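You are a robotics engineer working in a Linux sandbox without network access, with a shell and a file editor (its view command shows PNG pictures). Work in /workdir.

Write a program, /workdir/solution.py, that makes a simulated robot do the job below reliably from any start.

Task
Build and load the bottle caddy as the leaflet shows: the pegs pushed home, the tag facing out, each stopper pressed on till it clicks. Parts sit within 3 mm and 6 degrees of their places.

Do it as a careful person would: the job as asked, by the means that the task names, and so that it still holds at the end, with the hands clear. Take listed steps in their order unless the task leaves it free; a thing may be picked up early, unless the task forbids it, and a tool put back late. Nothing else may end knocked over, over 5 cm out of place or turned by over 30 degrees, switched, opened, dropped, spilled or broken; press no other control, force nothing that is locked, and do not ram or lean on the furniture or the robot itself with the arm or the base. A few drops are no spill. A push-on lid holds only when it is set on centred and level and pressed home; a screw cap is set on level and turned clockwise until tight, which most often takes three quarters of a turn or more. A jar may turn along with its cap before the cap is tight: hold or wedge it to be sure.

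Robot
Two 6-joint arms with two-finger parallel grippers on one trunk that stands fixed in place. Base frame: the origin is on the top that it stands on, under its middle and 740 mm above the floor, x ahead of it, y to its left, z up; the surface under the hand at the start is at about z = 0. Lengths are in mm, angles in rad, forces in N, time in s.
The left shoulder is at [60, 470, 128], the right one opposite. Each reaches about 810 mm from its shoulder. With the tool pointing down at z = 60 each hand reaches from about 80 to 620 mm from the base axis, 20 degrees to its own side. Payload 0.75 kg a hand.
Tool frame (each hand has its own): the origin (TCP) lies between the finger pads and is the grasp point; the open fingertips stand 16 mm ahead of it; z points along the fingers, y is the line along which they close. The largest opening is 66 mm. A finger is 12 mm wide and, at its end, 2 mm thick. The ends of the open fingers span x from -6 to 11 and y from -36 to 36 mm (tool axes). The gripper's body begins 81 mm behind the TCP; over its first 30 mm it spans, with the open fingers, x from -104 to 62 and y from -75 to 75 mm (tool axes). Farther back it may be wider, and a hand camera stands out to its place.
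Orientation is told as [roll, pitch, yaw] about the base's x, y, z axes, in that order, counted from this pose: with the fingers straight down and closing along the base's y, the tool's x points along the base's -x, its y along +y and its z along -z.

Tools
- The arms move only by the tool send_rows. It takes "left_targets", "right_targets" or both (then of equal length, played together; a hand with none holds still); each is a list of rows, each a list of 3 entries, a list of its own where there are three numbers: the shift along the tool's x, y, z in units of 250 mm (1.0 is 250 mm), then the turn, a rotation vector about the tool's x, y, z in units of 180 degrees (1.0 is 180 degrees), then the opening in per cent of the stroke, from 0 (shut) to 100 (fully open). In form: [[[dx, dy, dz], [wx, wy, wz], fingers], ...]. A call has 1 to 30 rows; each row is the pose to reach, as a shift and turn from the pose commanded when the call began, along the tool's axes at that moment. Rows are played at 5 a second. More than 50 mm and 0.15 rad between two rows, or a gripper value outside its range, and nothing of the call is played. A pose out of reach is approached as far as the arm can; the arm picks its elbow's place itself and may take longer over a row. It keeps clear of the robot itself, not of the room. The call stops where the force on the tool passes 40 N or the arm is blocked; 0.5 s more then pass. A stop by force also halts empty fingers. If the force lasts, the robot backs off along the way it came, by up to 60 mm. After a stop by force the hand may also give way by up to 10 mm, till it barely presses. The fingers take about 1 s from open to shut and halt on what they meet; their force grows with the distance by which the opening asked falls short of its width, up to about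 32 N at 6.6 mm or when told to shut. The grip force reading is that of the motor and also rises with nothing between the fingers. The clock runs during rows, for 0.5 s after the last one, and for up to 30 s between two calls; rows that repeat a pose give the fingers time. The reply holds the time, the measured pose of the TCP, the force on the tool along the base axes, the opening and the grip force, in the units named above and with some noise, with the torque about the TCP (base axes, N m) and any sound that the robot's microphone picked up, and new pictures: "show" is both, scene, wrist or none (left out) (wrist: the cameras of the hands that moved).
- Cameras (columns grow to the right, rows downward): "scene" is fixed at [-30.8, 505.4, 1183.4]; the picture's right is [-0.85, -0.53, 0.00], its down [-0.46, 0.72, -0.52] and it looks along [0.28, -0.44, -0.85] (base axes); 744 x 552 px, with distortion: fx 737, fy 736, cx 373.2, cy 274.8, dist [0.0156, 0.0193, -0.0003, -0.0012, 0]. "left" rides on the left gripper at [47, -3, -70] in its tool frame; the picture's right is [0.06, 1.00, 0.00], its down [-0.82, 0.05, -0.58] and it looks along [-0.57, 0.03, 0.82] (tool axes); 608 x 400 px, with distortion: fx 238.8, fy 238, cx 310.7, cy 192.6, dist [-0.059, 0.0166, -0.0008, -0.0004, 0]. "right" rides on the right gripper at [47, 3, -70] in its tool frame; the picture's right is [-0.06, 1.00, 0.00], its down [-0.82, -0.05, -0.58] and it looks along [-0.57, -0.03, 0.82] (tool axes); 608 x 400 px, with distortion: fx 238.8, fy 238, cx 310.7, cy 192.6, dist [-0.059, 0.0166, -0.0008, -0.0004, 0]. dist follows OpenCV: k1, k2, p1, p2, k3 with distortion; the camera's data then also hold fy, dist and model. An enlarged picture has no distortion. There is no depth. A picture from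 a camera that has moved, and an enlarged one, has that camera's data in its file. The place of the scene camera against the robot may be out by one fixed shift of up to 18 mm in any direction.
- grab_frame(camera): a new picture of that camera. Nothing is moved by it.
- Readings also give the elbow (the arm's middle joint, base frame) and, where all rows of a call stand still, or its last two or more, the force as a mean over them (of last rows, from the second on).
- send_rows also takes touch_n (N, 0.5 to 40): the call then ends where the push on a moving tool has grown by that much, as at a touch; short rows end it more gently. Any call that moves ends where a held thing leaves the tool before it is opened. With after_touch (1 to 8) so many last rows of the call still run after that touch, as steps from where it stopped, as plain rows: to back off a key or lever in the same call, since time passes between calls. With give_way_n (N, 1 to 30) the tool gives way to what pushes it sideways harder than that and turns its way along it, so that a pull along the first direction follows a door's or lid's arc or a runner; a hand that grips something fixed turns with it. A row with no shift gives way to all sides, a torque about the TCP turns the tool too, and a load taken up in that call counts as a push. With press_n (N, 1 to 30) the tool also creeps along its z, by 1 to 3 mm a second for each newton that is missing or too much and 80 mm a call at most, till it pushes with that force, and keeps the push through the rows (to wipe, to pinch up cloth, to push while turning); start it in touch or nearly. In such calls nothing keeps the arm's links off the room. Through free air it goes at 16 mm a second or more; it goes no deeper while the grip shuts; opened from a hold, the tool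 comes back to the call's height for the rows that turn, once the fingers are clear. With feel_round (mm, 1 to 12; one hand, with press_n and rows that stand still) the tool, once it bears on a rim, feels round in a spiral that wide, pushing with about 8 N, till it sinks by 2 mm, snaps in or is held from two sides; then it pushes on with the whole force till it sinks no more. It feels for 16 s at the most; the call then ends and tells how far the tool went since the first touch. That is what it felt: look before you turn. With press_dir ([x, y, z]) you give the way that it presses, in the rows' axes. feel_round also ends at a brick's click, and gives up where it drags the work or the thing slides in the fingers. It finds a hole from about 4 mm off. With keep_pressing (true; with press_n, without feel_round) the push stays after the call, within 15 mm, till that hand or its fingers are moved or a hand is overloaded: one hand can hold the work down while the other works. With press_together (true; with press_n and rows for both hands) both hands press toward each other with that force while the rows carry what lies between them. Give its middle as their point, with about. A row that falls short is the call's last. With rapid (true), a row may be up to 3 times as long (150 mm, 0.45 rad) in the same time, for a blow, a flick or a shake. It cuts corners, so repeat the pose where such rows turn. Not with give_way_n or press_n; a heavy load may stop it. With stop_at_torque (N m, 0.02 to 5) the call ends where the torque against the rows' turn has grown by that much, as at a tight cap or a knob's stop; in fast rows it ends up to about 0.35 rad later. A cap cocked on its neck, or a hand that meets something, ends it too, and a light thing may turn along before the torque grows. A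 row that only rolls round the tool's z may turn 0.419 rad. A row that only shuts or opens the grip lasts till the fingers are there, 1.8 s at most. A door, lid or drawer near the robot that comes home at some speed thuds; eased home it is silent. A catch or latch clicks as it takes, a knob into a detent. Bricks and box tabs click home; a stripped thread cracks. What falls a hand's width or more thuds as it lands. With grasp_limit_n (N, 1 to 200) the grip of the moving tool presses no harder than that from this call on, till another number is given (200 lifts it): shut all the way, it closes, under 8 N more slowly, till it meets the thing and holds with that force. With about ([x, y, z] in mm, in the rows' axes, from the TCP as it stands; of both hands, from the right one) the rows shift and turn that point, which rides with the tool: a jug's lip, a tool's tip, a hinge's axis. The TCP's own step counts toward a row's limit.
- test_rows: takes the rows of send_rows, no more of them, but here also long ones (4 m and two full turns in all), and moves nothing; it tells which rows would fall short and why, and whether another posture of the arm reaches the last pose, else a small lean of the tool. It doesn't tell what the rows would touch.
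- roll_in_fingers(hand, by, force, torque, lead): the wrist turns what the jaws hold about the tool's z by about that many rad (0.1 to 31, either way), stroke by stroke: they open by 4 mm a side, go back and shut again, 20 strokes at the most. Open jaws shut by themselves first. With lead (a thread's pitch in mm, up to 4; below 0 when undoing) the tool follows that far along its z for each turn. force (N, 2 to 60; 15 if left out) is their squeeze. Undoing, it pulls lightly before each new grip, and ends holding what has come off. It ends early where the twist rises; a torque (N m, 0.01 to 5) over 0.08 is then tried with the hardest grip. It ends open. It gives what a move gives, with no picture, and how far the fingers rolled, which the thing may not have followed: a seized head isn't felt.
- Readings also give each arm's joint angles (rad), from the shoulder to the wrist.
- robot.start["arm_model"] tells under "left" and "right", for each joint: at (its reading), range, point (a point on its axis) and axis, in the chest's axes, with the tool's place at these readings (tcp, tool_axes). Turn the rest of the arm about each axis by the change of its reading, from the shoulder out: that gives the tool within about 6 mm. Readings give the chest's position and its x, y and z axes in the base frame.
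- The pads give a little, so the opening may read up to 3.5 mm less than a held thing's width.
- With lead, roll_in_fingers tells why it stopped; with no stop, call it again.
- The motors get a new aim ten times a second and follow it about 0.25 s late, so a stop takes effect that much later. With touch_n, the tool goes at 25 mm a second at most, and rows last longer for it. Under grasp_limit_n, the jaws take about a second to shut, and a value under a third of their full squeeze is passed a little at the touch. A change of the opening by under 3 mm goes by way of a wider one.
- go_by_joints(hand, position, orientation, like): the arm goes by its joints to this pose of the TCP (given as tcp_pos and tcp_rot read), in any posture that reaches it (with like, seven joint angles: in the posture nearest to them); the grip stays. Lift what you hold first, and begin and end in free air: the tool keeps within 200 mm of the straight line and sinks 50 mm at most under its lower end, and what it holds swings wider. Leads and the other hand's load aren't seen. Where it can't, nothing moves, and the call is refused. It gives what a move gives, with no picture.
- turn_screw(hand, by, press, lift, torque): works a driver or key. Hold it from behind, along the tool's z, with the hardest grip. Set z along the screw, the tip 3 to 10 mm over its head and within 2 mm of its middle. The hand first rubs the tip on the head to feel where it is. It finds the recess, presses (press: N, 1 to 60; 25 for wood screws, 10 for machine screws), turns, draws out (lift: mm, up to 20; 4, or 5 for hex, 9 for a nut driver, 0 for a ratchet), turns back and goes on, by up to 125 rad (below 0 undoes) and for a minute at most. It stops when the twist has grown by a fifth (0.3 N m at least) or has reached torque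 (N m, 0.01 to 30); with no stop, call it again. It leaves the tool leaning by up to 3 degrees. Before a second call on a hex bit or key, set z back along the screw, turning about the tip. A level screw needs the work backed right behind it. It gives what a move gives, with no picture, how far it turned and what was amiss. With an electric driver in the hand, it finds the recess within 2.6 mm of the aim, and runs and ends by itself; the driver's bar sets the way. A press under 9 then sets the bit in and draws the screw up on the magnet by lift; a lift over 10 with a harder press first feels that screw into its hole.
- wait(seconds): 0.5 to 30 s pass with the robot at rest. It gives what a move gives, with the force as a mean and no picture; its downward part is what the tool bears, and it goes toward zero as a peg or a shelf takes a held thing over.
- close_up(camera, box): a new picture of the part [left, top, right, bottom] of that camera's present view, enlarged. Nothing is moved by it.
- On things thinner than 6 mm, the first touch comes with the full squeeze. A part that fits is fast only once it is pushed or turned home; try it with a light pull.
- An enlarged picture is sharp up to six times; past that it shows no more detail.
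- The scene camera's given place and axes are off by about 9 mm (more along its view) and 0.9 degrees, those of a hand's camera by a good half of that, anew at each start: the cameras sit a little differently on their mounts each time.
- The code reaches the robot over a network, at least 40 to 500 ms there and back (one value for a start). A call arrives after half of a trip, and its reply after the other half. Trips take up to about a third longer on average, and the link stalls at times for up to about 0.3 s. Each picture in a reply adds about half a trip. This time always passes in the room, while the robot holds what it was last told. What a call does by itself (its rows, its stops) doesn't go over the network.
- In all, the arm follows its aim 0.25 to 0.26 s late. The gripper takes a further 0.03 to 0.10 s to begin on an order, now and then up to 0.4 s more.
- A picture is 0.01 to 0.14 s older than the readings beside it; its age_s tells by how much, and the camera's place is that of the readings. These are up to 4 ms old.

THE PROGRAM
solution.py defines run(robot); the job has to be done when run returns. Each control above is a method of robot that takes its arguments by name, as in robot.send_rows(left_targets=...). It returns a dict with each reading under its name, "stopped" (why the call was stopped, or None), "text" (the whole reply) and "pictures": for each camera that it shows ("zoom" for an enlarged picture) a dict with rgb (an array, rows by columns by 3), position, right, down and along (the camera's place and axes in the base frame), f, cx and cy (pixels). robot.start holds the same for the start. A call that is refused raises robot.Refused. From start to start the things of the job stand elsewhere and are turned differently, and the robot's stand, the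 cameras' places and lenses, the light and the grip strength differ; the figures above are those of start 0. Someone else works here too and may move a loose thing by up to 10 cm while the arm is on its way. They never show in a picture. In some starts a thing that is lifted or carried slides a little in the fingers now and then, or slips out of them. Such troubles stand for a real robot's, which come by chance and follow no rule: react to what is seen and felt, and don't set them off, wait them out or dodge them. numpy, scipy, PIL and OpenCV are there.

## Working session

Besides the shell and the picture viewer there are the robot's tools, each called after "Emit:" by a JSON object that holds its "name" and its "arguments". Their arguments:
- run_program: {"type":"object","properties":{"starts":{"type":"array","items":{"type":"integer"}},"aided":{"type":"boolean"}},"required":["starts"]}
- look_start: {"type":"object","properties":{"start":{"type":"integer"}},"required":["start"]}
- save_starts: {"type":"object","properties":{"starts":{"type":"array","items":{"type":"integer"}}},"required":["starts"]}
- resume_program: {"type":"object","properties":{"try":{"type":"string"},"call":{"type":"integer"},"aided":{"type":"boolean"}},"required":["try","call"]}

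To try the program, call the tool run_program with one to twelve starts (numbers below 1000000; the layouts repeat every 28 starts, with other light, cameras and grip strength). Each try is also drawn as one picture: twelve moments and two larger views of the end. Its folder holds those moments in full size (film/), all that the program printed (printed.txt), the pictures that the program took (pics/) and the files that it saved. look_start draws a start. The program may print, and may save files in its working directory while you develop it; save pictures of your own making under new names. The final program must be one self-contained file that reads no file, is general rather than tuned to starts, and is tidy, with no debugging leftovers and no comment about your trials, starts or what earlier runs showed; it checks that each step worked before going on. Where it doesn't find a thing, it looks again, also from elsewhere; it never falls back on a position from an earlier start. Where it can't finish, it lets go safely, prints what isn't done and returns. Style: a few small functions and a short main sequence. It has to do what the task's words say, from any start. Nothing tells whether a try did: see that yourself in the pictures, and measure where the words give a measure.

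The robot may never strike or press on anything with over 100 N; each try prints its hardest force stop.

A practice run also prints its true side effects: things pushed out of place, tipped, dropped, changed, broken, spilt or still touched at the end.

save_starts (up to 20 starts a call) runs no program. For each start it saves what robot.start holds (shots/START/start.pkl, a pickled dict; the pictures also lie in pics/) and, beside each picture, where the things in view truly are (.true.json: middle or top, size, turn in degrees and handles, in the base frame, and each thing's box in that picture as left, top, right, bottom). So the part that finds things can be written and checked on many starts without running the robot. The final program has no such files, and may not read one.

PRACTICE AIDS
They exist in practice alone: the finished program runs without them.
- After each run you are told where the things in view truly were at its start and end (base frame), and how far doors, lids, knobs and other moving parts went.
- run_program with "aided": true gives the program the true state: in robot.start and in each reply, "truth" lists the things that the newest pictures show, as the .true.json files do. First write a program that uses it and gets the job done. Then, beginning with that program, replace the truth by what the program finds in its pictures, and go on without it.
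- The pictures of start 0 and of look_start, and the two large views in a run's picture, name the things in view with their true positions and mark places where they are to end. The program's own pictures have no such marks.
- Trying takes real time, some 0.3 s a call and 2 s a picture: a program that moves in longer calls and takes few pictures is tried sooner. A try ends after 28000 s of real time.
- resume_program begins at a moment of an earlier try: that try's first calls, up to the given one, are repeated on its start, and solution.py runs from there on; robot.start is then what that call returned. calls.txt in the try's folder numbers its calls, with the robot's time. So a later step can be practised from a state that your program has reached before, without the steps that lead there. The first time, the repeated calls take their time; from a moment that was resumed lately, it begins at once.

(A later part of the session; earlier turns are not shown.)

```bash
cd /workdir && cat src/m_main.py src/l_plan.py
```

```text
# ---------------------------------------------------------------- doing and checking the steps

SEATED = (0.5, 0.5, 0.2, 0.2, 0.2, 0.3)


def take_part(step, arm, thing, grip, lift):
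    """Take the step's part; should that have to be done again, another grip is preferred."""
    step.costs += 0.4 * (step.kind.grips == grip).all((1, 2))
    take(arm, thing, grip, step.kind.width, lift)
    step.part = thing
    return arm


def fetch(arms, step, caddy):
    """Take a part for the step; where no hand could bring it in, first move the part, a bottle or the caddy."""
    for _ in range(5):
        check_table(arms)
        direct = best_take(arms, step, caddy)
        move = best_relay(arms, step, caddy) if direct[0] > AWKWARD - 1 else (np.inf,)
        shove = np.inf,
        if min(direct[0], move[0]) > AWKWARD:
            move = cheapest([move, best_clearing(arms, step, caddy)])
        if min(direct[0], move[0]) > AWKWARD:
            shove = best_shift(arms, step, caddy)
        if shove[0] - 1 < min(direct[0], move[0]):
            shift_caddy(caddy, *shove[1:])
        elif move[0] < direct[0]:
            _, arm, thing, grip, pose = move
            take(arm, thing, grip, KINDS[thing.shape].width, KINDS[thing.shape].lift)
            put_down(arm, pose)
        elif np.isfinite(direct[0]):
            return take_part(step, *direct[1:], step.kind.lift)
    raise Trouble("no hand can bring the part to its place")


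def bring_in(arm, step, caddy):
    """Carry the held part to where its way into the caddy begins."""
    grip = inverse(step.part.local)
    costs = step.placing(arm, step.part, caddy, np.zeros(1), grip[None])[:, 0]
    starts = caddy.pose @ shift(*step.way) @ step.seat @ step.kind.turns @ grip
    park(arm.partner)
    arm.travel(starts[np.argmin(np.minimum(costs, 10 - joint_room(arm.postures(starts))))], 0.6)
    arm.world.observe(arm.zoom(caddy.corners, 20), caddy, 0, NUDGED)


def put_in(arms, step, caddy):
    """Fit the step's part, be it on the table, in a hand or askew in its seat; returns the arm that did it."""
    if step.askew:
        cost, *how = best_take(arms, step, caddy)
        step.askew = False
        if cost == np.inf:
            raise Trouble(f"no hand can grip the {step.part.name} to set it right")
        arm = take_part(step, *how, 8)
    else:
        arm = next((arm for arm in arms if arm.load), None) or fetch(arms, step, caddy)
        bring_in(arm, step, caddy)
    step.kind.fit(arm, step.part, caddy, step.turned(caddy))
    let_go(arm, caddy)
    return arm


def measure(arms, step, caddy):
    """Look at a part that was let go of; its pose as seen from its seat."""
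    thing, world, seat = step.part, arms[0].world, step.turned(caddy)
    if step in CLOSING:
        seat = inverse(caddy.pose) @ stopper_seat(world, caddy.pose @ seat)
    start, doubt = seat @ shift(z=(inverse(seat) @ thing.local)[2, 3]), (1, 1, 4, 1, 1, 1)
    if step in LOADING:
        start, doubt = levelled(thing.local, seat[2, 3]), (2, 2, 0, 0, 0, 0)
    world.place(thing, start, SEATED, caddy)
    spot = apply(thing.pose, [step.kind.press_spot])
    for arm, move in itertools.product(arms, (False, True)):
        if move:
            park(arm.partner)
            view_from_aside(arm, spot, sides_of(caddy, step.sides))
        view = arm.zoom(thing.corners, 45)
        if not move and (gaps(thing, view.pose[None, :3, 3])[0] < 170 or not view.shows(view.project(spot)).all()):
            continue
        place_seen = world.observe(view, caddy, 0, NUDGED, SHOVED)
        place_seen |= step in CLOSING and world.observe(view, bottle_under(world, thing.pose))
        if place_seen and world.observe(view, thing, doubt, (3, 3, 15, 8, 8, 3), axes=thing.pose):
            return inverse(seat) @ thing.local
    raise Trouble(f"the {thing.name} isn't seen in its place")


def press_down(arms, step, caddy):
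    """Press a part home with one hand's fingertips."""
    spot = apply(step.part.pose, step.kind.press_spot)
    cost, arm, tool = cheapest(best_poke(arm, spot, -UP) for arm in arms)
    if cost == np.inf:
        raise Trouble(f"no hand reaches the {step.part.name} to press on it")
    tool = inverse(caddy.pose) @ tool
    park(arm.partner)
    fingertips_to(arm, caddy, tool, -UP)
    push([(arm, caddy.pose @ tool, -UP)], 29 if step in CLOSING else 16, (step.part.local - step.seat)[2, 3] + 7)
    arm.glide(shift(z=35) @ arm.pose, 50)
    return arm


def press_pegs(arms, caddy):
    """Push both pegs home at once, one hand against the other."""
    pegs = [peg for peg in arms[0].world.all(PEG) if peg.parent is caddy]
    plans = [[best_poke(arm, apply(peg.pose, (2, 0, -9)), peg.pose[:3, 2]) for arm, peg in zip(order, pegs)]
             for order in (arms, arms[::-1])]
    cost, plan = cheapest((plan[0][0] + plan[1][0], plan) for plan in plans)
    if cost == np.inf:
        raise Trouble("the hands don't reach both pegs")
    pushes = [(arm, inverse(caddy.pose) @ tool, peg.local[:3, 2]) for (_, arm, tool), peg in zip(plan, pegs)]
    park(pushes[1][0])
    for arm, tool, way in pushes:
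        fingertips_to(arm, caddy, tool, way)
    push([(arm, caddy.pose @ tool, caddy.pose[:3, :3] @ way) for arm, tool, way in pushes], most=16, beyond=22)
    for arm, tool, way in pushes:
        arm.glide(caddy.pose @ shift(*-35 * way) @ tool, 40)
    for step in PEGS:
        step.part.local = step.seat
    arms[0].world.loosen(caddy, NUDGED)


def push_pegs_home(arms, caddy):
    for _ in range(3):
        press_pegs(arms, caddy)
        if all(measure(arms, step, caddy)[2, 3] > -1.5 for step in PEGS):
            return
    raise Trouble("the pegs don't go home")


def see_seated(arms, step, caddy, leeway):
    """Check that a part sits in its place, and press it home if it stands too high or hasn't clicked."""
    for pressed in range(3):
        offset = measure(arms, step, caddy)
        high = offset[2, 3]
        if step in LOADING and norm(offset[:3, 3]) > leeway or offset[2, 2] < np.cos(9 * DEG) and step in CLOSING:
            break
        if step in CLOSING:
            if high < (3.5 if step.heard[-1:] == ["snap"] else 1.5 if pressed else -np.inf):
                return
        elif step in PEGS or high < leeway:
            if step in BUILDING and step not in PEGS:
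                arms[0].world.place(step.part, step.turned(caddy), SEATED, caddy)
            return
        arm = press_down(arms, step, caddy)
        arms = [arm.partner, arm]
    step.askew = step not in BUILDING
    raise Trouble(f"the {step.part.name} doesn't sit right")


def draw_back(arm, caddy):
    """Move the hand straight back, or its load straight out, till it is clear or the arm's reach ends."""
    thing, way = arm.load, -arm.pose[:3, 2]
    if thing:
        way = -thing.pose[:3, 2] if thing.shape is PEG and gaps(caddy, thing.corners).min() < 5 else UP
    tools = np.array([shift(*far * way) @ arm.pose for far in range(0, 121 if thing else 71, 10)])
    joints = arm.postures(tools)
    room = arm.room(joints, load=thing and (thing.shape, thing.local), partner=False)
    reached = np.cumprod(joint_room(joints) >= min(-0.1, joint_room(joints[0])))
    best = np.argmax(np.minimum(room, 12)[:reached.sum()])
    if best:
        arm.glide(tools[best], 30)


def recover(arm, step, caddy, regrip):
    """After trouble: draw the hand back, look for what it has lost, and put down what it shouldn't keep."""
    thing = arm.load
    if thing and arm.width < KINDS[thing.shape].width / 2 - 0.5:
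        arm.world.place(thing, levelled(thing.pose), ADRIFT)
    if not arm.anchored:
        arm.anchor()
    if not arm.load and arm.opening < arm.width + 2:
        arm.open(arm.width + 16)
    draw_back(arm, caddy)
    if thing and not arm.load:
        arm.open(STROKE)
        look_for(arm, thing)
    elif thing and KINDS[thing.shape].rests and (regrip or thing is not step.part):
        set_aside(arm)


def do_step(arms, step, caddy):
    """Bring one part to its place and see that it sits there, trying again after trouble."""
    arms[0].world.heard, arm = step.heard, arms[1]
    for attempt in range(8):
        try:
            for hand in arms if attempt else ():
                recover(hand, step, caddy, regrip=attempt % 2 == 0)
            if step.part is None or step.part.parent is not caddy or step.askew:
                arm = put_in(arms, step, caddy)
            see_seated([arm.partner, arm], step, caddy, leeway=min(2.9, 2 + 0.3 * attempt))
            if step is PEGS[-1]:
                push_pegs_home(arms, caddy)
            return
        except (Trouble, arm.robot.Refused) as trouble:
            print(f"{step.name}: {trouble}")
    raise Trouble("too many attempts went wrong")


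def wake(robot):
    """The two arms, raised and drawn in."""
    world = World()
    arms = [Arm(robot, side, world) for side in ("left", "right")]
    arms[0].partner, arms[1].partner = arms[::-1]
    for arm in arms:
        arm.anchor()
        arm.glide(arm.shoulder @ shift(*380 * unit((arm.pose - arm.shoulder)[:2, 3]), 200) @ DOWN, 200)
    for arm in arms:
        park(arm)
    return arms


def retire(arms):
    """Put down what is still held and take the hands out of the way."""
    for arm in sorted(arms, key=lambda arm: arm.load is None) * 2:
        with suppress(Trouble, arm.robot.Refused):
            if arm.load:
                set_aside(arm)
            park(arm)


def run(robot):
    arms, steps = wake(robot), BUILDING + LOADING + CLOSING
    try:
        take_stock(arms)
        caddy, = arms[0].world.all(CADDY)
        steps = BUILDING + farthest_first(LOADING, arms[1], caddy) + farthest_first(CLOSING, arms[1], caddy)
        while steps:
            do_step(arms, steps[0], caddy)
            steps.pop(0)
    except (Trouble, Lost, robot.Refused) as reason:
        print(f"Stopped, as {reason}. Not done: {', '.join(step.name for step in steps)}.")
    retire(arms)


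# ---------------------------------------------------------------- the leaflet's steps, and who does them how

class Kind:
    """How one kind of part is gripped, lifted, fitted and pressed home, and how it may be put down on the way."""

    def __init__(self, width, grips, lift, turns, fit, press_spot, rests=(), release=np.eye(4)):
        self.width, (self.costs, self.grips), self.lift, self.fit = width, grips, lift, fit
        self.turns = np.array([turn(z=2 * np.pi * k / turns) for k in range(turns)])
        self.press_spot, self.rests, self.release = press_spot, rests, release

    def taking(self, arm, thing, pose, costs):
        """Adds for each grip how awkward it is to take the thing at this pose."""
        costs, picks = costs.copy(), pose @ self.grips
        for tools in (picks, picks @ shift(z=-HOVER), shift(z=self.lift) @ picks):
            left = np.isfinite(costs)
            costs[left] += strain(arm, tools[left], self.width + 18, [thing], least=0)
        return costs

    def placing(self, arm, thing, seat, way, costs, grips=None):
        """Adds for each turn and grip how awkward it is to bring the thing to a seat, from so far away."""
        costs, grips = np.tile(costs, (len(self.turns), 1)), self.grips if grips is None else grips
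        places = seat @ self.turns[:, None] @ self.release @ grips
        if thing and thing.shape in BOTTLES.values():
            costs += 0.07 * (arm.postures(places) - arm.postures(thing.pose @ grips))[..., 5] ** 2
        for tools in (shift(*way) @ places, places, places @ shift(z=-40)):
            left = np.isfinite(costs)
            costs[left] += strain(arm, tools[left], self.width + 8, [thing], least=0)
        return costs


KINDS = {
    DIVIDER: Kind(5.9, grips_at([(x, 57) for x in (-58, -50, 50, 58)], (-45, -35, -25, 25, 35, 45)),
                  34, 2, slot_in, (14, 0, 66)),
    HANDLE: Kind(12, grips_at([(0, 156)], range(-45, 46, 15)), 34, 2, slot_in, (0, 0, 168)),
    PEG: Kind(17.3, grips_at([(-1.5, 1)], (30, 15, 0, -15, -30, -38, -46), frame=inverse(LYING)),
              30, 1, insert_peg, (0, 0, -9), [shift(z=9) @ LYING]),
    TAG: Kind(3.9, grips_at([(0, 57)], range(-60, 61, 15)), 34, 1, slide_tag, (0, 0, 62),
              release=shift(z=3) @ turn(x=2 * DEG)),
    **dict.fromkeys(BOTTLES.values(), Kind(28, grips_at([(0, 161)], (0, 15, 30, 45), ROUND),
                                           25, 12, lower_bottle, (0, 0, 178), [np.eye(4)])),
    **dict.fromkeys(STOPPERS.values(), Kind(27, grips_at([(0, 19)], (0, 15, 30, 45, 135), ROUND),
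                                            25, 12, press_stopper, (0, 0, 28), [np.eye(4), shift(z=14) @ LYING]))}


class Step:
    """One part's seat in the caddy, where it starts from on its way in, and from which sides it is best seen."""

    def __init__(self, name, shape, seat, way, sides):
        self.shape, self.kind, self.seat, self.way = shape, KINDS[shape], seat, np.array(way, float)
        self.name, self.sides, self.costs = name, sides, self.kind.costs.copy()
        self.part, self.askew, self.heard = None, False, []

    def choices(self, world):
        return [self.part] if self.part else loose(world, self.shape)

    def turned(self, caddy):
        """The seat in the one of its turns that is nearest to the part's."""
        spin = (inverse(caddy.pose) @ self.part.pose)[:3, :3]
        return max(self.seat @ self.kind.turns, key=lambda seat: np.trace(seat[:3, :3].T @ spin))

    def placing(self, arm, thing, caddy, costs, grips=None):
        return self.kind.placing(arm, thing, caddy.pose @ self.seat, caddy.pose[:3, :3] @ self.way, costs, grips)


COMPARTMENTS = [(-33.5, 36.5, GREEN, WHITE), (33.5, 36.5, BROWN, YELLOW),
                (-33.5, -36.5, BROWN, YELLOW), (33.5, -36.5, GREEN, WHITE)]
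BUILDING = [Step("divider", DIVIDER, on_table(0, 0, np.pi / 2, 8), (0, 0, 85),
                 [(x, y, 1.5) for x in (1, -1) for y in (1, -1)]),
            Step("handle", HANDLE, shift(z=8), (0, 0, 108), [(0, 1, 0.8), (0, -1, 0.8)]),
            *(Step("peg", PEG, turn(z=np.arccos(-x)) @ shift(-87, 0, 68) @ LYING, (58 * x, 0, 0),
                   [(0.2 * x, y, 1) for y in (1, -1, 0)]) for x in (-1, 1)),
            Step("tag", TAG, shift(0, -79.6, 22), (0, -15, 61), [(0.6, -1, 0.8), (-0.6, -1, 0.8)])]
PEGS = BUILDING[2:4]
LOADING = [Step("bottle", BOTTLES[glass], shift(x, y, 8), (0, 0.8 * y, 108), [(0, y, 30), (x, y, 40)])
           for x, y, glass, _ in COMPARTMENTS]
CLOSING = [Step("stopper", STOPPERS[cap], shift(x, y, 176.5), (0, 0, 60), past_neighbours(x, y))
           for x, y, _, cap in COMPARTMENTS]
AWKWARD = 4.5


def loose(world, *shapes):
    return [thing for thing in world.all(*shapes) if thing.parent in (None, *world.all(STAND))]


def farthest_first(steps, arm, caddy):
    return sorted(steps, key=lambda step: -norm((caddy.pose @ step.seat - arm.shoulder)[:3, 3]))


def best_take(arms, step, caddy):
    """The cost, arm, part and grip that do the step best in one go."""
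    options = []
    for arm, thing in itertools.product(arms, step.choices(arms[0].world)):
        costs = step.placing(arm, thing, caddy, step.kind.taking(arm, thing, thing.pose, step.costs)).min(0)
        options.append((costs.min(), arm, thing, step.kind.grips[costs.argmin()]))
    return cheapest(options)


def effort(arms, step, caddy):
    """About how awkward the step is as things stand, if its part may be put down on the way."""
    kind = step.kind
    if not kind.rests:
        return best_take(arms, step, caddy)[0]
    placing = min(step.placing(arm, None, caddy, kind.costs).min() for arm in arms)
    return 1 + placing + min(kind.taking(arm, thing, thing.pose, kind.costs).min() if np.isfinite(placing) else 0
                             for arm in arms for thing in step.choices(arm.world)) / 3


def free_spots(world, thing, count):
    """Places on the table with room around them."""
    spots = np.c_[CHANCE.uniform((60, -420), (520, 420), (1500, 2)), np.full(1500, 10)]
    room = np.min([gaps(other, spots) for other in world.things if other not in (world.room, thing)], axis=0)
    spots = spots[room > 38 + thing.shape.bounds[1, 0]]
    return spots[np.argsort(norm(spots - thing.middle, axis=1) * CHANCE.uniform(size=len(spots)))[:count]]


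def best_move(arms, thing, rating):
    """The cost, arm, thing, grip and resting pose that move a thing to where it is rated best."""
    kind, options = KINDS[thing.shape], []
    takes = {arm: kind.taking(arm, thing, thing.pose, kind.costs / 2) for arm in arms}
    spots = free_spots(arms[0].world, thing, 150 if len(kind.turns) == 1 else 40)
    for spot, rest in itertools.product(spots, kind.rests) if np.isfinite(list(takes.values())).any() else ():
        pose = on_table(*spot[:2], CHANCE.uniform(-np.pi, np.pi)) @ rest
        then = rating(pose)
        for arm in arms:
            if then + takes[arm].min() / 3 < cheapest(options)[0]:
                costs = kind.placing(arm, thing, pose, 35 * UP, takes[arm])
                spin, grip = np.unravel_index(costs.argmin(), costs.shape)
                options.append((then + costs.min() / 3, arm, thing, kind.grips[grip], pose @ kind.turns[spin]))
    return cheapest(options)


def best_relay(arms, step, caddy):
    """The move that best makes a part ready for the step."""
    onward = {arm: step.placing(arm, None, caddy, step.kind.costs).min(0) for arm in arms}

    def rating(thing, pose):
        return min(step.kind.taking(arm, thing, pose, onward[arm]).min() for arm in arms)

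    return cheapest(best_move(arms, thing, partial(rating, thing)) for thing in step.choices(arms[0].world))


def best_clearing(arms, step, caddy):
    """The move that best takes a bottle out of the step's way."""
    def rating(bottle, pose):
        home, bottle.local = bottle.local, pose
        kind = KINDS[bottle.shape]
        cost = effort(arms, step, caddy) + min(kind.taking(arm, bottle, pose, kind.costs).min() for arm in arms)
        bottle.local = home
        return cost + np.exp(1 - gaps(caddy, pose[None, :3, 3])[0] / 80)

    return cheapest(best_move(arms, bottle, partial(rating, bottle))
                    for bottle in loose(arms[0].world, *BOTTLES.values())
                    if rating(bottle, on_table(350, -700)) < AWKWARD)


def put_down(arm, pose):
    """Set the held thing on the table."""
    thing = arm.load
    arm.travel(shift(z=35) @ pose @ inverse(thing.local), 0.6)
    view_from_aside(arm.partner, thing.corners)
    check_load(arm, arm.partner.zoom(thing.corners, 25))
    arm.glide(shift(z=8) @ pose @ inverse(thing.local), 35)
    with arm.in_touch():
        arm.glide(shift(z=-1) @ pose @ inverse(thing.local), 12)
    let_go(arm, back=HOVER)
    arm.world.place(thing, pose, (3, 3, 0.3, 0.3, 0.3, 4))


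def set_aside(arm):
    """Put the held thing down on a free place."""
    thing, kind = arm.load, KINDS[arm.load.shape]
    poses = [on_table(*spot[:2], CHANCE.uniform(-np.pi, np.pi)) @ rest
             for spot in free_spots(arm.world, thing, 80) for rest in kind.rests or [np.eye(4)]]
    costs = np.array([kind.placing(arm, thing, pose, 35 * UP, np.zeros(1), inverse(thing.local)[None])[:, 0]
                      for pose in poses])
    best, spin = np.unravel_index(costs.argmin(), costs.shape)
    put_down(arm, poses[best] @ kind.turns[spin])


WALL_GRIPS = [(width, grips_at([(x, top - 12) for x in spots], range(-45, 46, 15), frame=turn(z=yaw) @ shift(y=out)))
              for width, top, out, spots, yaws in ((13.9, 86, 71, (-62, -45, -22, 22, 45, 62), (-np.pi / 2, np.pi / 2)),
                                                   (9.9, 60, 72, (-40, -18, 18, 40), (0, np.pi))) for yaw in yaws]


def caddy_path(start, move):
    return np.array([shift(*move[:2] * share) @ start @ turn(z=move[2] * share) for share in np.linspace(0, 1, 9)])


def best_drag(arms, caddy, path):
    """The cost, arm, grip and wall thickness with which the caddy is best drawn along a path."""
    options = []
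    for arm, (width, (costs, grips)) in itertools.product(arms, WALL_GRIPS):
        costs = costs.copy()
        for caddy.local, back in ((path[-1], 0), (path[-1], HOVER), (path[4], 0), (path[0], HOVER), (path[0], 0)):
            left = np.isfinite(costs)
            costs[left] += strain(arm, caddy.pose @ grips[left] @ shift(z=-back), width + 18, least=0)
        rolls = arm.postures(path[:, None] @ grips)[..., 5]
        costs[abs(np.diff(rolls, axis=0)).max(0) > 1] = np.inf
        options.append((costs.min(), arm, grips[costs.argmin()], width))
    return cheapest(options)


def best_shift(arms, step, caddy):
    """The cost, arm, grip, wall thickness and move that bring the step's seat within easy reach."""
    world, start, options = arms[0].world, caddy.local, []
    outline = np.concatenate([apply(inverse(start) @ thing.pose, thing.shape.points[::3])
                              for thing in world.family(caddy)])
    others = [thing for thing in world.things if thing not in (world.room, *world.family(caddy))]
    for size in np.linspace(0.6, 3, 160):
        move = size * unit(CHANCE.normal(size=3)) * (40, 40, 26 * DEG)
        path = caddy_path(start, move)
        room = np.min([gaps(thing, np.array([apply(pose, outline) for pose in path])).min(1) for thing in others], 0)
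        if size > cheapest(options)[0] - 2.5:
            break
        if room.min() > min(12, room[0] - 1):
            caddy.local = path[-1]
            cost = size + effort(arms, step, caddy)
            if cost < cheapest(options)[0]:
                toil, *how = best_drag(arms, caddy, path)
                options.append((cost + toil / 4, *how, move))
    caddy.local = start
    return cheapest(options)


def shift_caddy(caddy, arm, grip, width, move):
    """Draw the caddy over the table by one of its walls."""
    take(arm, caddy, grip, width, 0)
    path, held = caddy_path(levelled(caddy.pose), move), caddy.local
    arm.world.place(caddy, path[0], ADRIFT)
    with arm.in_touch():
        arm.follow(list(path[1:] @ inverse(held)), pace=0.2)
        arm.world.place(caddy, levelled(arm.pose @ held), (10, 10, 0.2, 0.1, 0.1, 7))
        arm.open(width + 18)
    arm.glide(arm.pose @ shift(z=-HOVER), 50)
    look_at(arm, caddy)
```

```bash
cd /workdir && cat src/j_handle.py src/k_fit.py
```

```text
# ---------------------------------------------------------------- taking, watching, pressing and letting go

CREPT, SLID, SWUNG = (1, 0.3, 1, 0.6, 1.5, 0.4), (5, 0.5, 5, 2, 7, 1), (14, 1, 14, 4, 22, 2)
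ROUND = range(0, 360, 30)


def grips_at(spots, leans, yaws=(0,), frame=np.eye(4)):
    """Costs and tool poses that bring the pads to these (x, z) spots, at leans and yaws in degrees."""
    grips = [((min(abs(lean), 180 - lean) / 35) ** 2,
              frame @ turn(z=yaw * DEG) @ shift(x, 0, z) @ turn(y=lean * DEG) @ turn(z=flip))
             for (x, z), lean, yaw, flip in itertools.product(spots, leans, yaws, (0, np.pi))]
    return np.array([cost for cost, _ in grips]), np.array([grip for _, grip in grips]) @ DOWN @ inverse(PAD)


def in_sight(arm, thing):
    """Measure a thing that stands on the table, in the stand or in the caddy; tells whether it was seen."""
    world, view = arm.world, arm.zoom(thing.corners, 20)
    if thing.parent:
        world.observe(view, thing.parent, 0, NUDGED, SHOVED)
        world.loosen(thing, RATTLED, thing.pose)
    return world.observe(view, thing, 0, NUDGED, SHOVED)


def look_at(arm, thing):
    if not in_sight(arm, thing):
        look_for(arm, thing)
        raise Trouble(f"the {thing.name} was not where it had been")


def take(arm, thing, grip, width, lift):
    """Look at the thing from close by, grip it and lift it."""
    park(arm.partner)
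    arm.travel(thing.pose @ grip @ shift(z=-HOVER))
    arm.open(width + 44)
    look_at(arm, thing)
    arm.glide(thing.pose @ grip @ shift(z=-34), 60)
    if not in_sight(arm, thing):
        arm.glide(thing.pose @ grip @ shift(z=-HOVER), 60)
        look_at(arm, thing)
    arm.opening = width + 18
    arm.glide(thing.pose @ grip @ shift(z=-30), 40)
    arm.glide(thing.pose @ grip, 30)
    with arm.in_touch():
        arm.settle(thing.pose @ grip, (1.6, 1.2, 1.6, 1.2, 2, 1.2), tries=3)
        if arm.open(0)["stopped"] or not width - 3 < arm.width < width + 2.5:
            arm.open(width + 18)
            arm.glide(arm.pose @ shift(z=-HOVER), 60)
            raise Trouble(f"the fingers missed the {thing.name}")
    held = inverse(arm.pose) @ thing.pose
    arm.world.place(thing, shift(y=-(held @ grip)[1, 3]) @ held, (1.2, 0.8, 1.2, 1, 1, 1), arm, arm.pose @ PAD)
    if lift:
        arm.glide(shift(z=lift) @ arm.pose, 40)
        check_load(arm, arm.zoom(thing.corners, 8))


def check_load(holder, view):
    """Learn from a view how the held thing sits in the fingers; tells whether it was seen."""
    return holder.world.observe(view, holder.load, CREPT, SLID, SWUNG, axes=holder.pose @ PAD)


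def watch(holder, caddy, points, margin=25, both=False, bottle=None):
    """Measure the held thing against the caddy, or a bottle in it, with the other hand's camera or with both."""
    thing, world, place_seen, thing_seen = holder.load, holder.world, False, False
    if holder.width < 1:
        raise Trouble(f"the {thing.name} has slipped out")
    for arm in (holder.partner, holder):
        if both or not (place_seen and thing_seen):
            view = arm.zoom(points, margin)
            place_seen |= world.observe(view, caddy, *([0] if place_seen else [NUDGED, SHOVED]))
            place_seen |= bool(bottle) and world.observe(view, bottle, (0.7, 0.7, 0, 0, 0, 0))
            thing_seen |= world.observe(view, thing) if thing_seen else check_load(holder, view)
    if not (place_seen and thing_seen):
        raise Trouble(f"the {thing.name} isn't seen at the caddy")


def let_go(arm, parent=None, back=40):
    """Open the fingers and draw them back; the thing then belongs to the parent."""
    thing = arm.load
    local = thing.pose if parent is None else inverse(parent.pose) @ thing.pose
    with arm.in_touch():
        arm.open(arm.width + 10, rest=2)
    arm.world.place(thing, local, (1.5, 1.5, 1.5, 1, 1, 2), parent)
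    arm.glide(arm.pose @ shift(z=-back), 50)


def best_poke(arm, spot, way):
    """The cost, arm and tool pose with which the shut fingertips best press along way on a spot."""
    _, grips = grips_at([(0, 0)], range(0, 61, 15), ROUND, shift(*spot))
    grips = grips @ shift(z=-5)
    aligned = grips[:, :3, 2] @ way
    costs = 4 * (1 - aligned) + sum(strain(arm, shift(*-out * way) @ grips, 4, least=0) for out in (9, 45))
    costs[(aligned < -0.3) | (joint_room(arm.postures(shift(*25 * way) @ grips)) < -0.1)] = np.inf
    return costs.min(), arm, grips[costs.argmin()]


def fingertips_to(arm, caddy, tool, way):
    """Bring the shut fingertips close before a tool pose, which like way is given in the caddy's frame."""
    arm.opening = 4
    arm.travel(caddy.pose @ shift(*-45 * way) @ tool)
    arm.world.observe(arm.zoom(caddy.corners, 20), caddy, 0, NUDGED)
    arm.glide(caddy.pose @ shift(*-10 * way) @ tool, 35)
    arm.settle(caddy.pose @ shift(*-8 * way) @ tool, (1.5, 1.5, 2, 3, 3, 3), point=PAD[:3, 3], tries=3)


def move_together(aims, rows):
    """Move the aims of one arm or both in one call, and rest."""
    targets = {arm.side + "_targets": [arm.row(origin, aim) for origin in [arm.aim]
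                                       for aim in [*np.linspace(origin, goal, rows + 1)[1:], goal, goal]]
               for arm, goal in aims.items()}
    first = next(iter(aims))
    first.call(first.robot.send_rows, **targets)
    for arm in aims if first.halted else ():
        arm.give_up_aim()


def push(pushes, most, beyond=7):
    """Each arm presses along its way to beyond a tool pose, or till a click or so many newtons; then it eases."""
    def way_left():
        return np.array([arm.miss(tool, PAD[:3, 3])[:3] @ way for arm, tool, way in pushes])

    first, heard = pushes[0][0], len(pushes[0][0].world.heard)
    left, blocked = [way_left()] * 3, np.zeros(len(pushes))
    for count in range(25):
        move_together({arm: arm.onward(tool, way, 3, share) for (arm, tool, way), share in zip(pushes, blocked)}, 1)
        left.append(way_left())
        blocked = np.clip(1 - (left[-2] - left[-1]) / 2, 0, 1)
        force = np.mean([-way @ arm.reply.get(arm.side + "_mean force", -40 * way) for arm, _, way in pushes])
        stalled = count > 3 and (left[-3] - left[-1]).sum() < 1.5
        clicked = first.world.heard[heard:][-1:] == ["snap"]
        if clicked or first.halted or force > most + 6 * (not stalled) or left[-1].mean() < -beyond:
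            break
    move_together({arm: arm.postures(shift(*way) @ arm.pose) + arm.sag for arm, _, way in pushes}, 5)


# ---------------------------------------------------------------- fitting each kind of part

def wiggle(rows, period=8):
    """Shares of the way done, each with a growing swing from side to side."""
    share = np.arange(1, rows + 1) / rows
    return zip(share, np.sin(2 * np.pi * share * rows / period) * np.minimum(1, 0.3 + 1.5 * share))


def sides_of(frame, ways):
    return unit(np.array(ways, float)) @ frame.pose[:3, :3].T


def slot_in(arm, board, caddy, seat):
    """Set a board into its grooves, first one lower corner and then the other, and work it down."""
    half, depth = board.shape.bounds[1, 0], 77.8 if board.shape is HANDLE else 51.7
    first = -1 if inverse(board.local)[0, 3] > 0 else 1
    corners, tilt = [(first * half, 0, 0), (-first * half, 0, 0)], 3.8 * DEG

    def tool(sink, lean=0.0, out=0.0, aside=0.0, swing=0.0):
        corner = shift(first * (half + out), aside, depth - sink) @ turn(z=swing / half / 2) @ turn(y=first * lean)
        return caddy.pose @ seat @ corner @ shift(-first * half) @ inverse(board.local)

    def sunk():
        return depth - apply(inverse(caddy.pose @ seat) @ board.pose, corners)[:, 2]

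    def start_corner():
        if sunk().max() > -2:
            with arm.in_touch():
                arm.glide(shift(z=sunk().max() + 6) @ arm.pose, 30)
        arm.glide(tool(-5, tilt, -1.2), 25)
        arm.settle(tool(-3, tilt, -1.2), (1.1, 0.7, 1.5, 1, 1, 0.6), board.pose, apply(board.local, corners[0]))
        return [tool(-2 + 7.5 * share, tilt, -1.2, 2.5 * swing) for share, swing in wiggle(16)]

    def other_corner():
        with arm.in_touch():
            arm.glide(tool(5.5, tilt, 0.5), 15)
            arm.settle(tool(6, tilt, 0.8), (1.1, 0.7, 1.5, 1, 1, 1), board.pose, apply(board.local, corners[1]), 3)
        return [tool(7 + 3 * share, tilt * (1 - 0.6 * share), 1.5, 0, 2.5 * swing) for share, swing in wiggle(16)]

    ways = [(0.6 * i, j, 0.9) for i in (1, -1) for j in (1, -1)]
    view_from_aside(arm.partner, board.corners - 30 * UP, sides_of(board, ways), 280)
    watch(arm, caddy, np.r_[board.corners, caddy.corners])
    for attempt in range(10):
        path = start_corner() if sunk()[0] < 2 or attempt % 4 == 0 else other_corner()
        with arm.in_touch():
            arm.follow(path)
        watch(arm, caddy, np.r_[board.corners, caddy.corners])
        if sunk().min() > 2:
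            break
    else:
        raise Trouble(f"the {board.name} doesn't find its grooves")
    lag, home = 0.0, tool(depth)
    with arm.in_touch():
        for _ in range(25):
            start = sunk().mean()
            if start > depth - 2:
                return
            step = min(10, depth + 1 - start)
            arm.play([arm.onward(home, -UP, step)], pace=0.1)
            lag = max(0, 0.7 * lag + start + step - sunk().mean())
            if lag > 6:
                start = sunk().mean()
                arm.follow([tool(start + 4 * share, 0, 2 * np.sin(5 * np.pi * share), 2.5 * swing)
                            for share, swing in wiggle(24, 6)])
                watch(arm, caddy, np.r_[board.corners, caddy.corners])
                lag, home = 0.0, tool(depth)


def insert_peg(arm, peg, caddy, seat):
    """Line the pin up with its hole and push it in till the caddy would slide along."""
    def tool(out, aside=0.0, up=0.0):
        return caddy.pose @ seat @ shift(up, aside, -out) @ inverse(peg.local)

    def left_out():
        watch(arm, caddy, np.r_[peg.corners, points], 35, both=True)
        return -(inverse(caddy.pose @ seat) @ peg.pose)[2, 3]

    points = apply(caddy.pose @ seat, np.outer((5, -15, -35), UP))
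    outward = np.sign(seat[0, 3]) * 0.3
    view_from_aside(arm.partner, points, sides_of(caddy, [(outward, 1, 0.5), (outward, -1, 0.5)]), 280)
    for attempt in range(5):
        left_out()
        arm.glide(tool(32), 30)
        left_out()
        arm.settle(tool(29), (0.7, 0.7, 2, 1.5, 1.5, 4), peg.pose, apply(peg.local, (0, 0, 34)))
        with arm.in_touch():
            arm.follow([tool(27 - 9 * share, attempt * swing, attempt * np.sin(3 * np.pi * share))
                        for share, swing in wiggle(6 + 18 * bool(attempt), 6)])
            if left_out() < 22.5:
                break
            arm.glide(arm.pose @ peg.local @ shift(z=-12) @ inverse(peg.local), 30)
    else:
        raise Trouble("the peg doesn't find its hole")
    for _ in range(3):
        push([(arm, tool(6), (caddy.pose @ seat)[:3, 2])], most=26, beyond=0)
        if left_out() < 11:
            break


def slide_tag(arm, tag, caddy, seat):
    """Lay the tag's lower edge against the wall above its holder, and slide it down."""
    def tool(high, inward=0.0, aside=0.0):
        return caddy.pose @ seat @ shift(aside, inward, high) @ turn(x=1.5 * DEG) @ inverse(tag.local)

    def place():
        watch(arm, caddy, np.r_[tag.corners, apply(caddy.pose @ seat, [(0, 0, 0)])], 45, both=True)
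        return (inverse(caddy.pose @ seat) @ tag.pose)[:3, 3]

    ways = [(0.6 * i, j, 0.8) for i in (1, -1) for j in (1, -1)]
    view_from_aside(arm.partner, tag.corners - 40 * UP, sides_of(tag, ways), 260)
    for attempt in range(5):
        place()
        arm.glide(tool(42, -5), 30)
        arm.glide(tool(31, -3), 25)
        arm.settle(tool(29, -2.5), (0.6, 1.5, 2, 1, 1, 1), tag.pose, tag.local[:3, 3])
        with arm.in_touch():
            arm.glide(tool(28, 1.5), 10)
            arm.follow([tool(26 - 8 * share, 1.5, (1.5 + 0.7 * attempt) * swing) for share, swing in wiggle(16)])
            _, inward, high = place()
            if high < 21.5 and inward > -3:
                arm.glide(shift(z=3 - high) @ arm.pose, 20)
                return
            arm.glide(shift(z=15) @ arm.pose, 30)
    raise Trouble("the tag doesn't find its holder")


def lower_bottle(arm, bottle, caddy, seat):
    """Lower the bottle into the middle of its compartment."""
    def tool(high):
        return caddy.pose @ seat @ shift(z=high) @ inverse(bottle.local)

    def height():
        return (bottle.pose - caddy.pose @ seat)[2, 3]

    ways = [(0.5 * i, np.sign(seat[1, 3]), 0.8) for i in (1, 0, -1)]
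    view_from_aside(arm.partner, apply(caddy.pose @ seat, np.outer((90, 130, 170, 220), UP)), sides_of(caddy, ways), 330)
    for high in (high for high in (90, 84, 35, 7, 1.5) if high < height() + 15):
        watch(arm, caddy, np.r_[bottle.corners, caddy.corners], both=high == 7)
        if high < 10 and height() > 45:
            raise Trouble("the bottle doesn't go in")
        arm.glide(tool(high), min(30, 10 + high))
        arm.settle(tool(high), (0.9, 0.9, min(3, high), 1, 1, 8), caddy.pose, bottle.local[:3, 3], 3 if high > 2 else 6)


def past_neighbours(x, y):
    """Directions from which no other bottle is before or behind the one that stands at x, y in the caddy."""
    return [(-0.7 * x, y, 25), (x, -0.6 * y, 25)]


def press_stopper(arm, stopper, caddy, seat):
    """Set the stopper on its bottle's mouth and press till it clicks."""
    bottle = bottle_under(arm.world, caddy.pose @ seat)
    neck = apply(bottle.pose, np.outer((130, 175, 195, 225), UP))

    def tool(high):
        return stopper_seat(arm.world, caddy.pose @ seat) @ shift(z=high) @ inverse(stopper.local)

    view_from_aside(arm.partner, neck, sides_of(caddy, past_neighbours(*seat[:2, 3])), 270)
    for high in (45, 17):
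        watch(arm, caddy, np.r_[neck, stopper.corners, bottle.corners], 30, True, bottle)
        arm.glide(tool(high), 30)
    arm.settle(tool(14), (0.9, 0.9, 2, 1.2, 1.2, 5), caddy.pose, stopper.local[:3, 3])
    with arm.in_touch():
        arm.glide(tool(4), 15)
    push([(arm, tool(0), -UP)], most=29)


def bottle_under(world, seat):
    return min(world.all(*BOTTLES.values()), key=lambda bottle: norm((bottle.pose - seat)[:2, 3]))


def stopper_seat(world, seat):
    """The seat, moved onto the mouth of the bottle that stands there."""
    return shift(*(apply(bottle_under(world, seat).pose, 178 * UP) - seat[:3, 3])[:2]) @ seat
```

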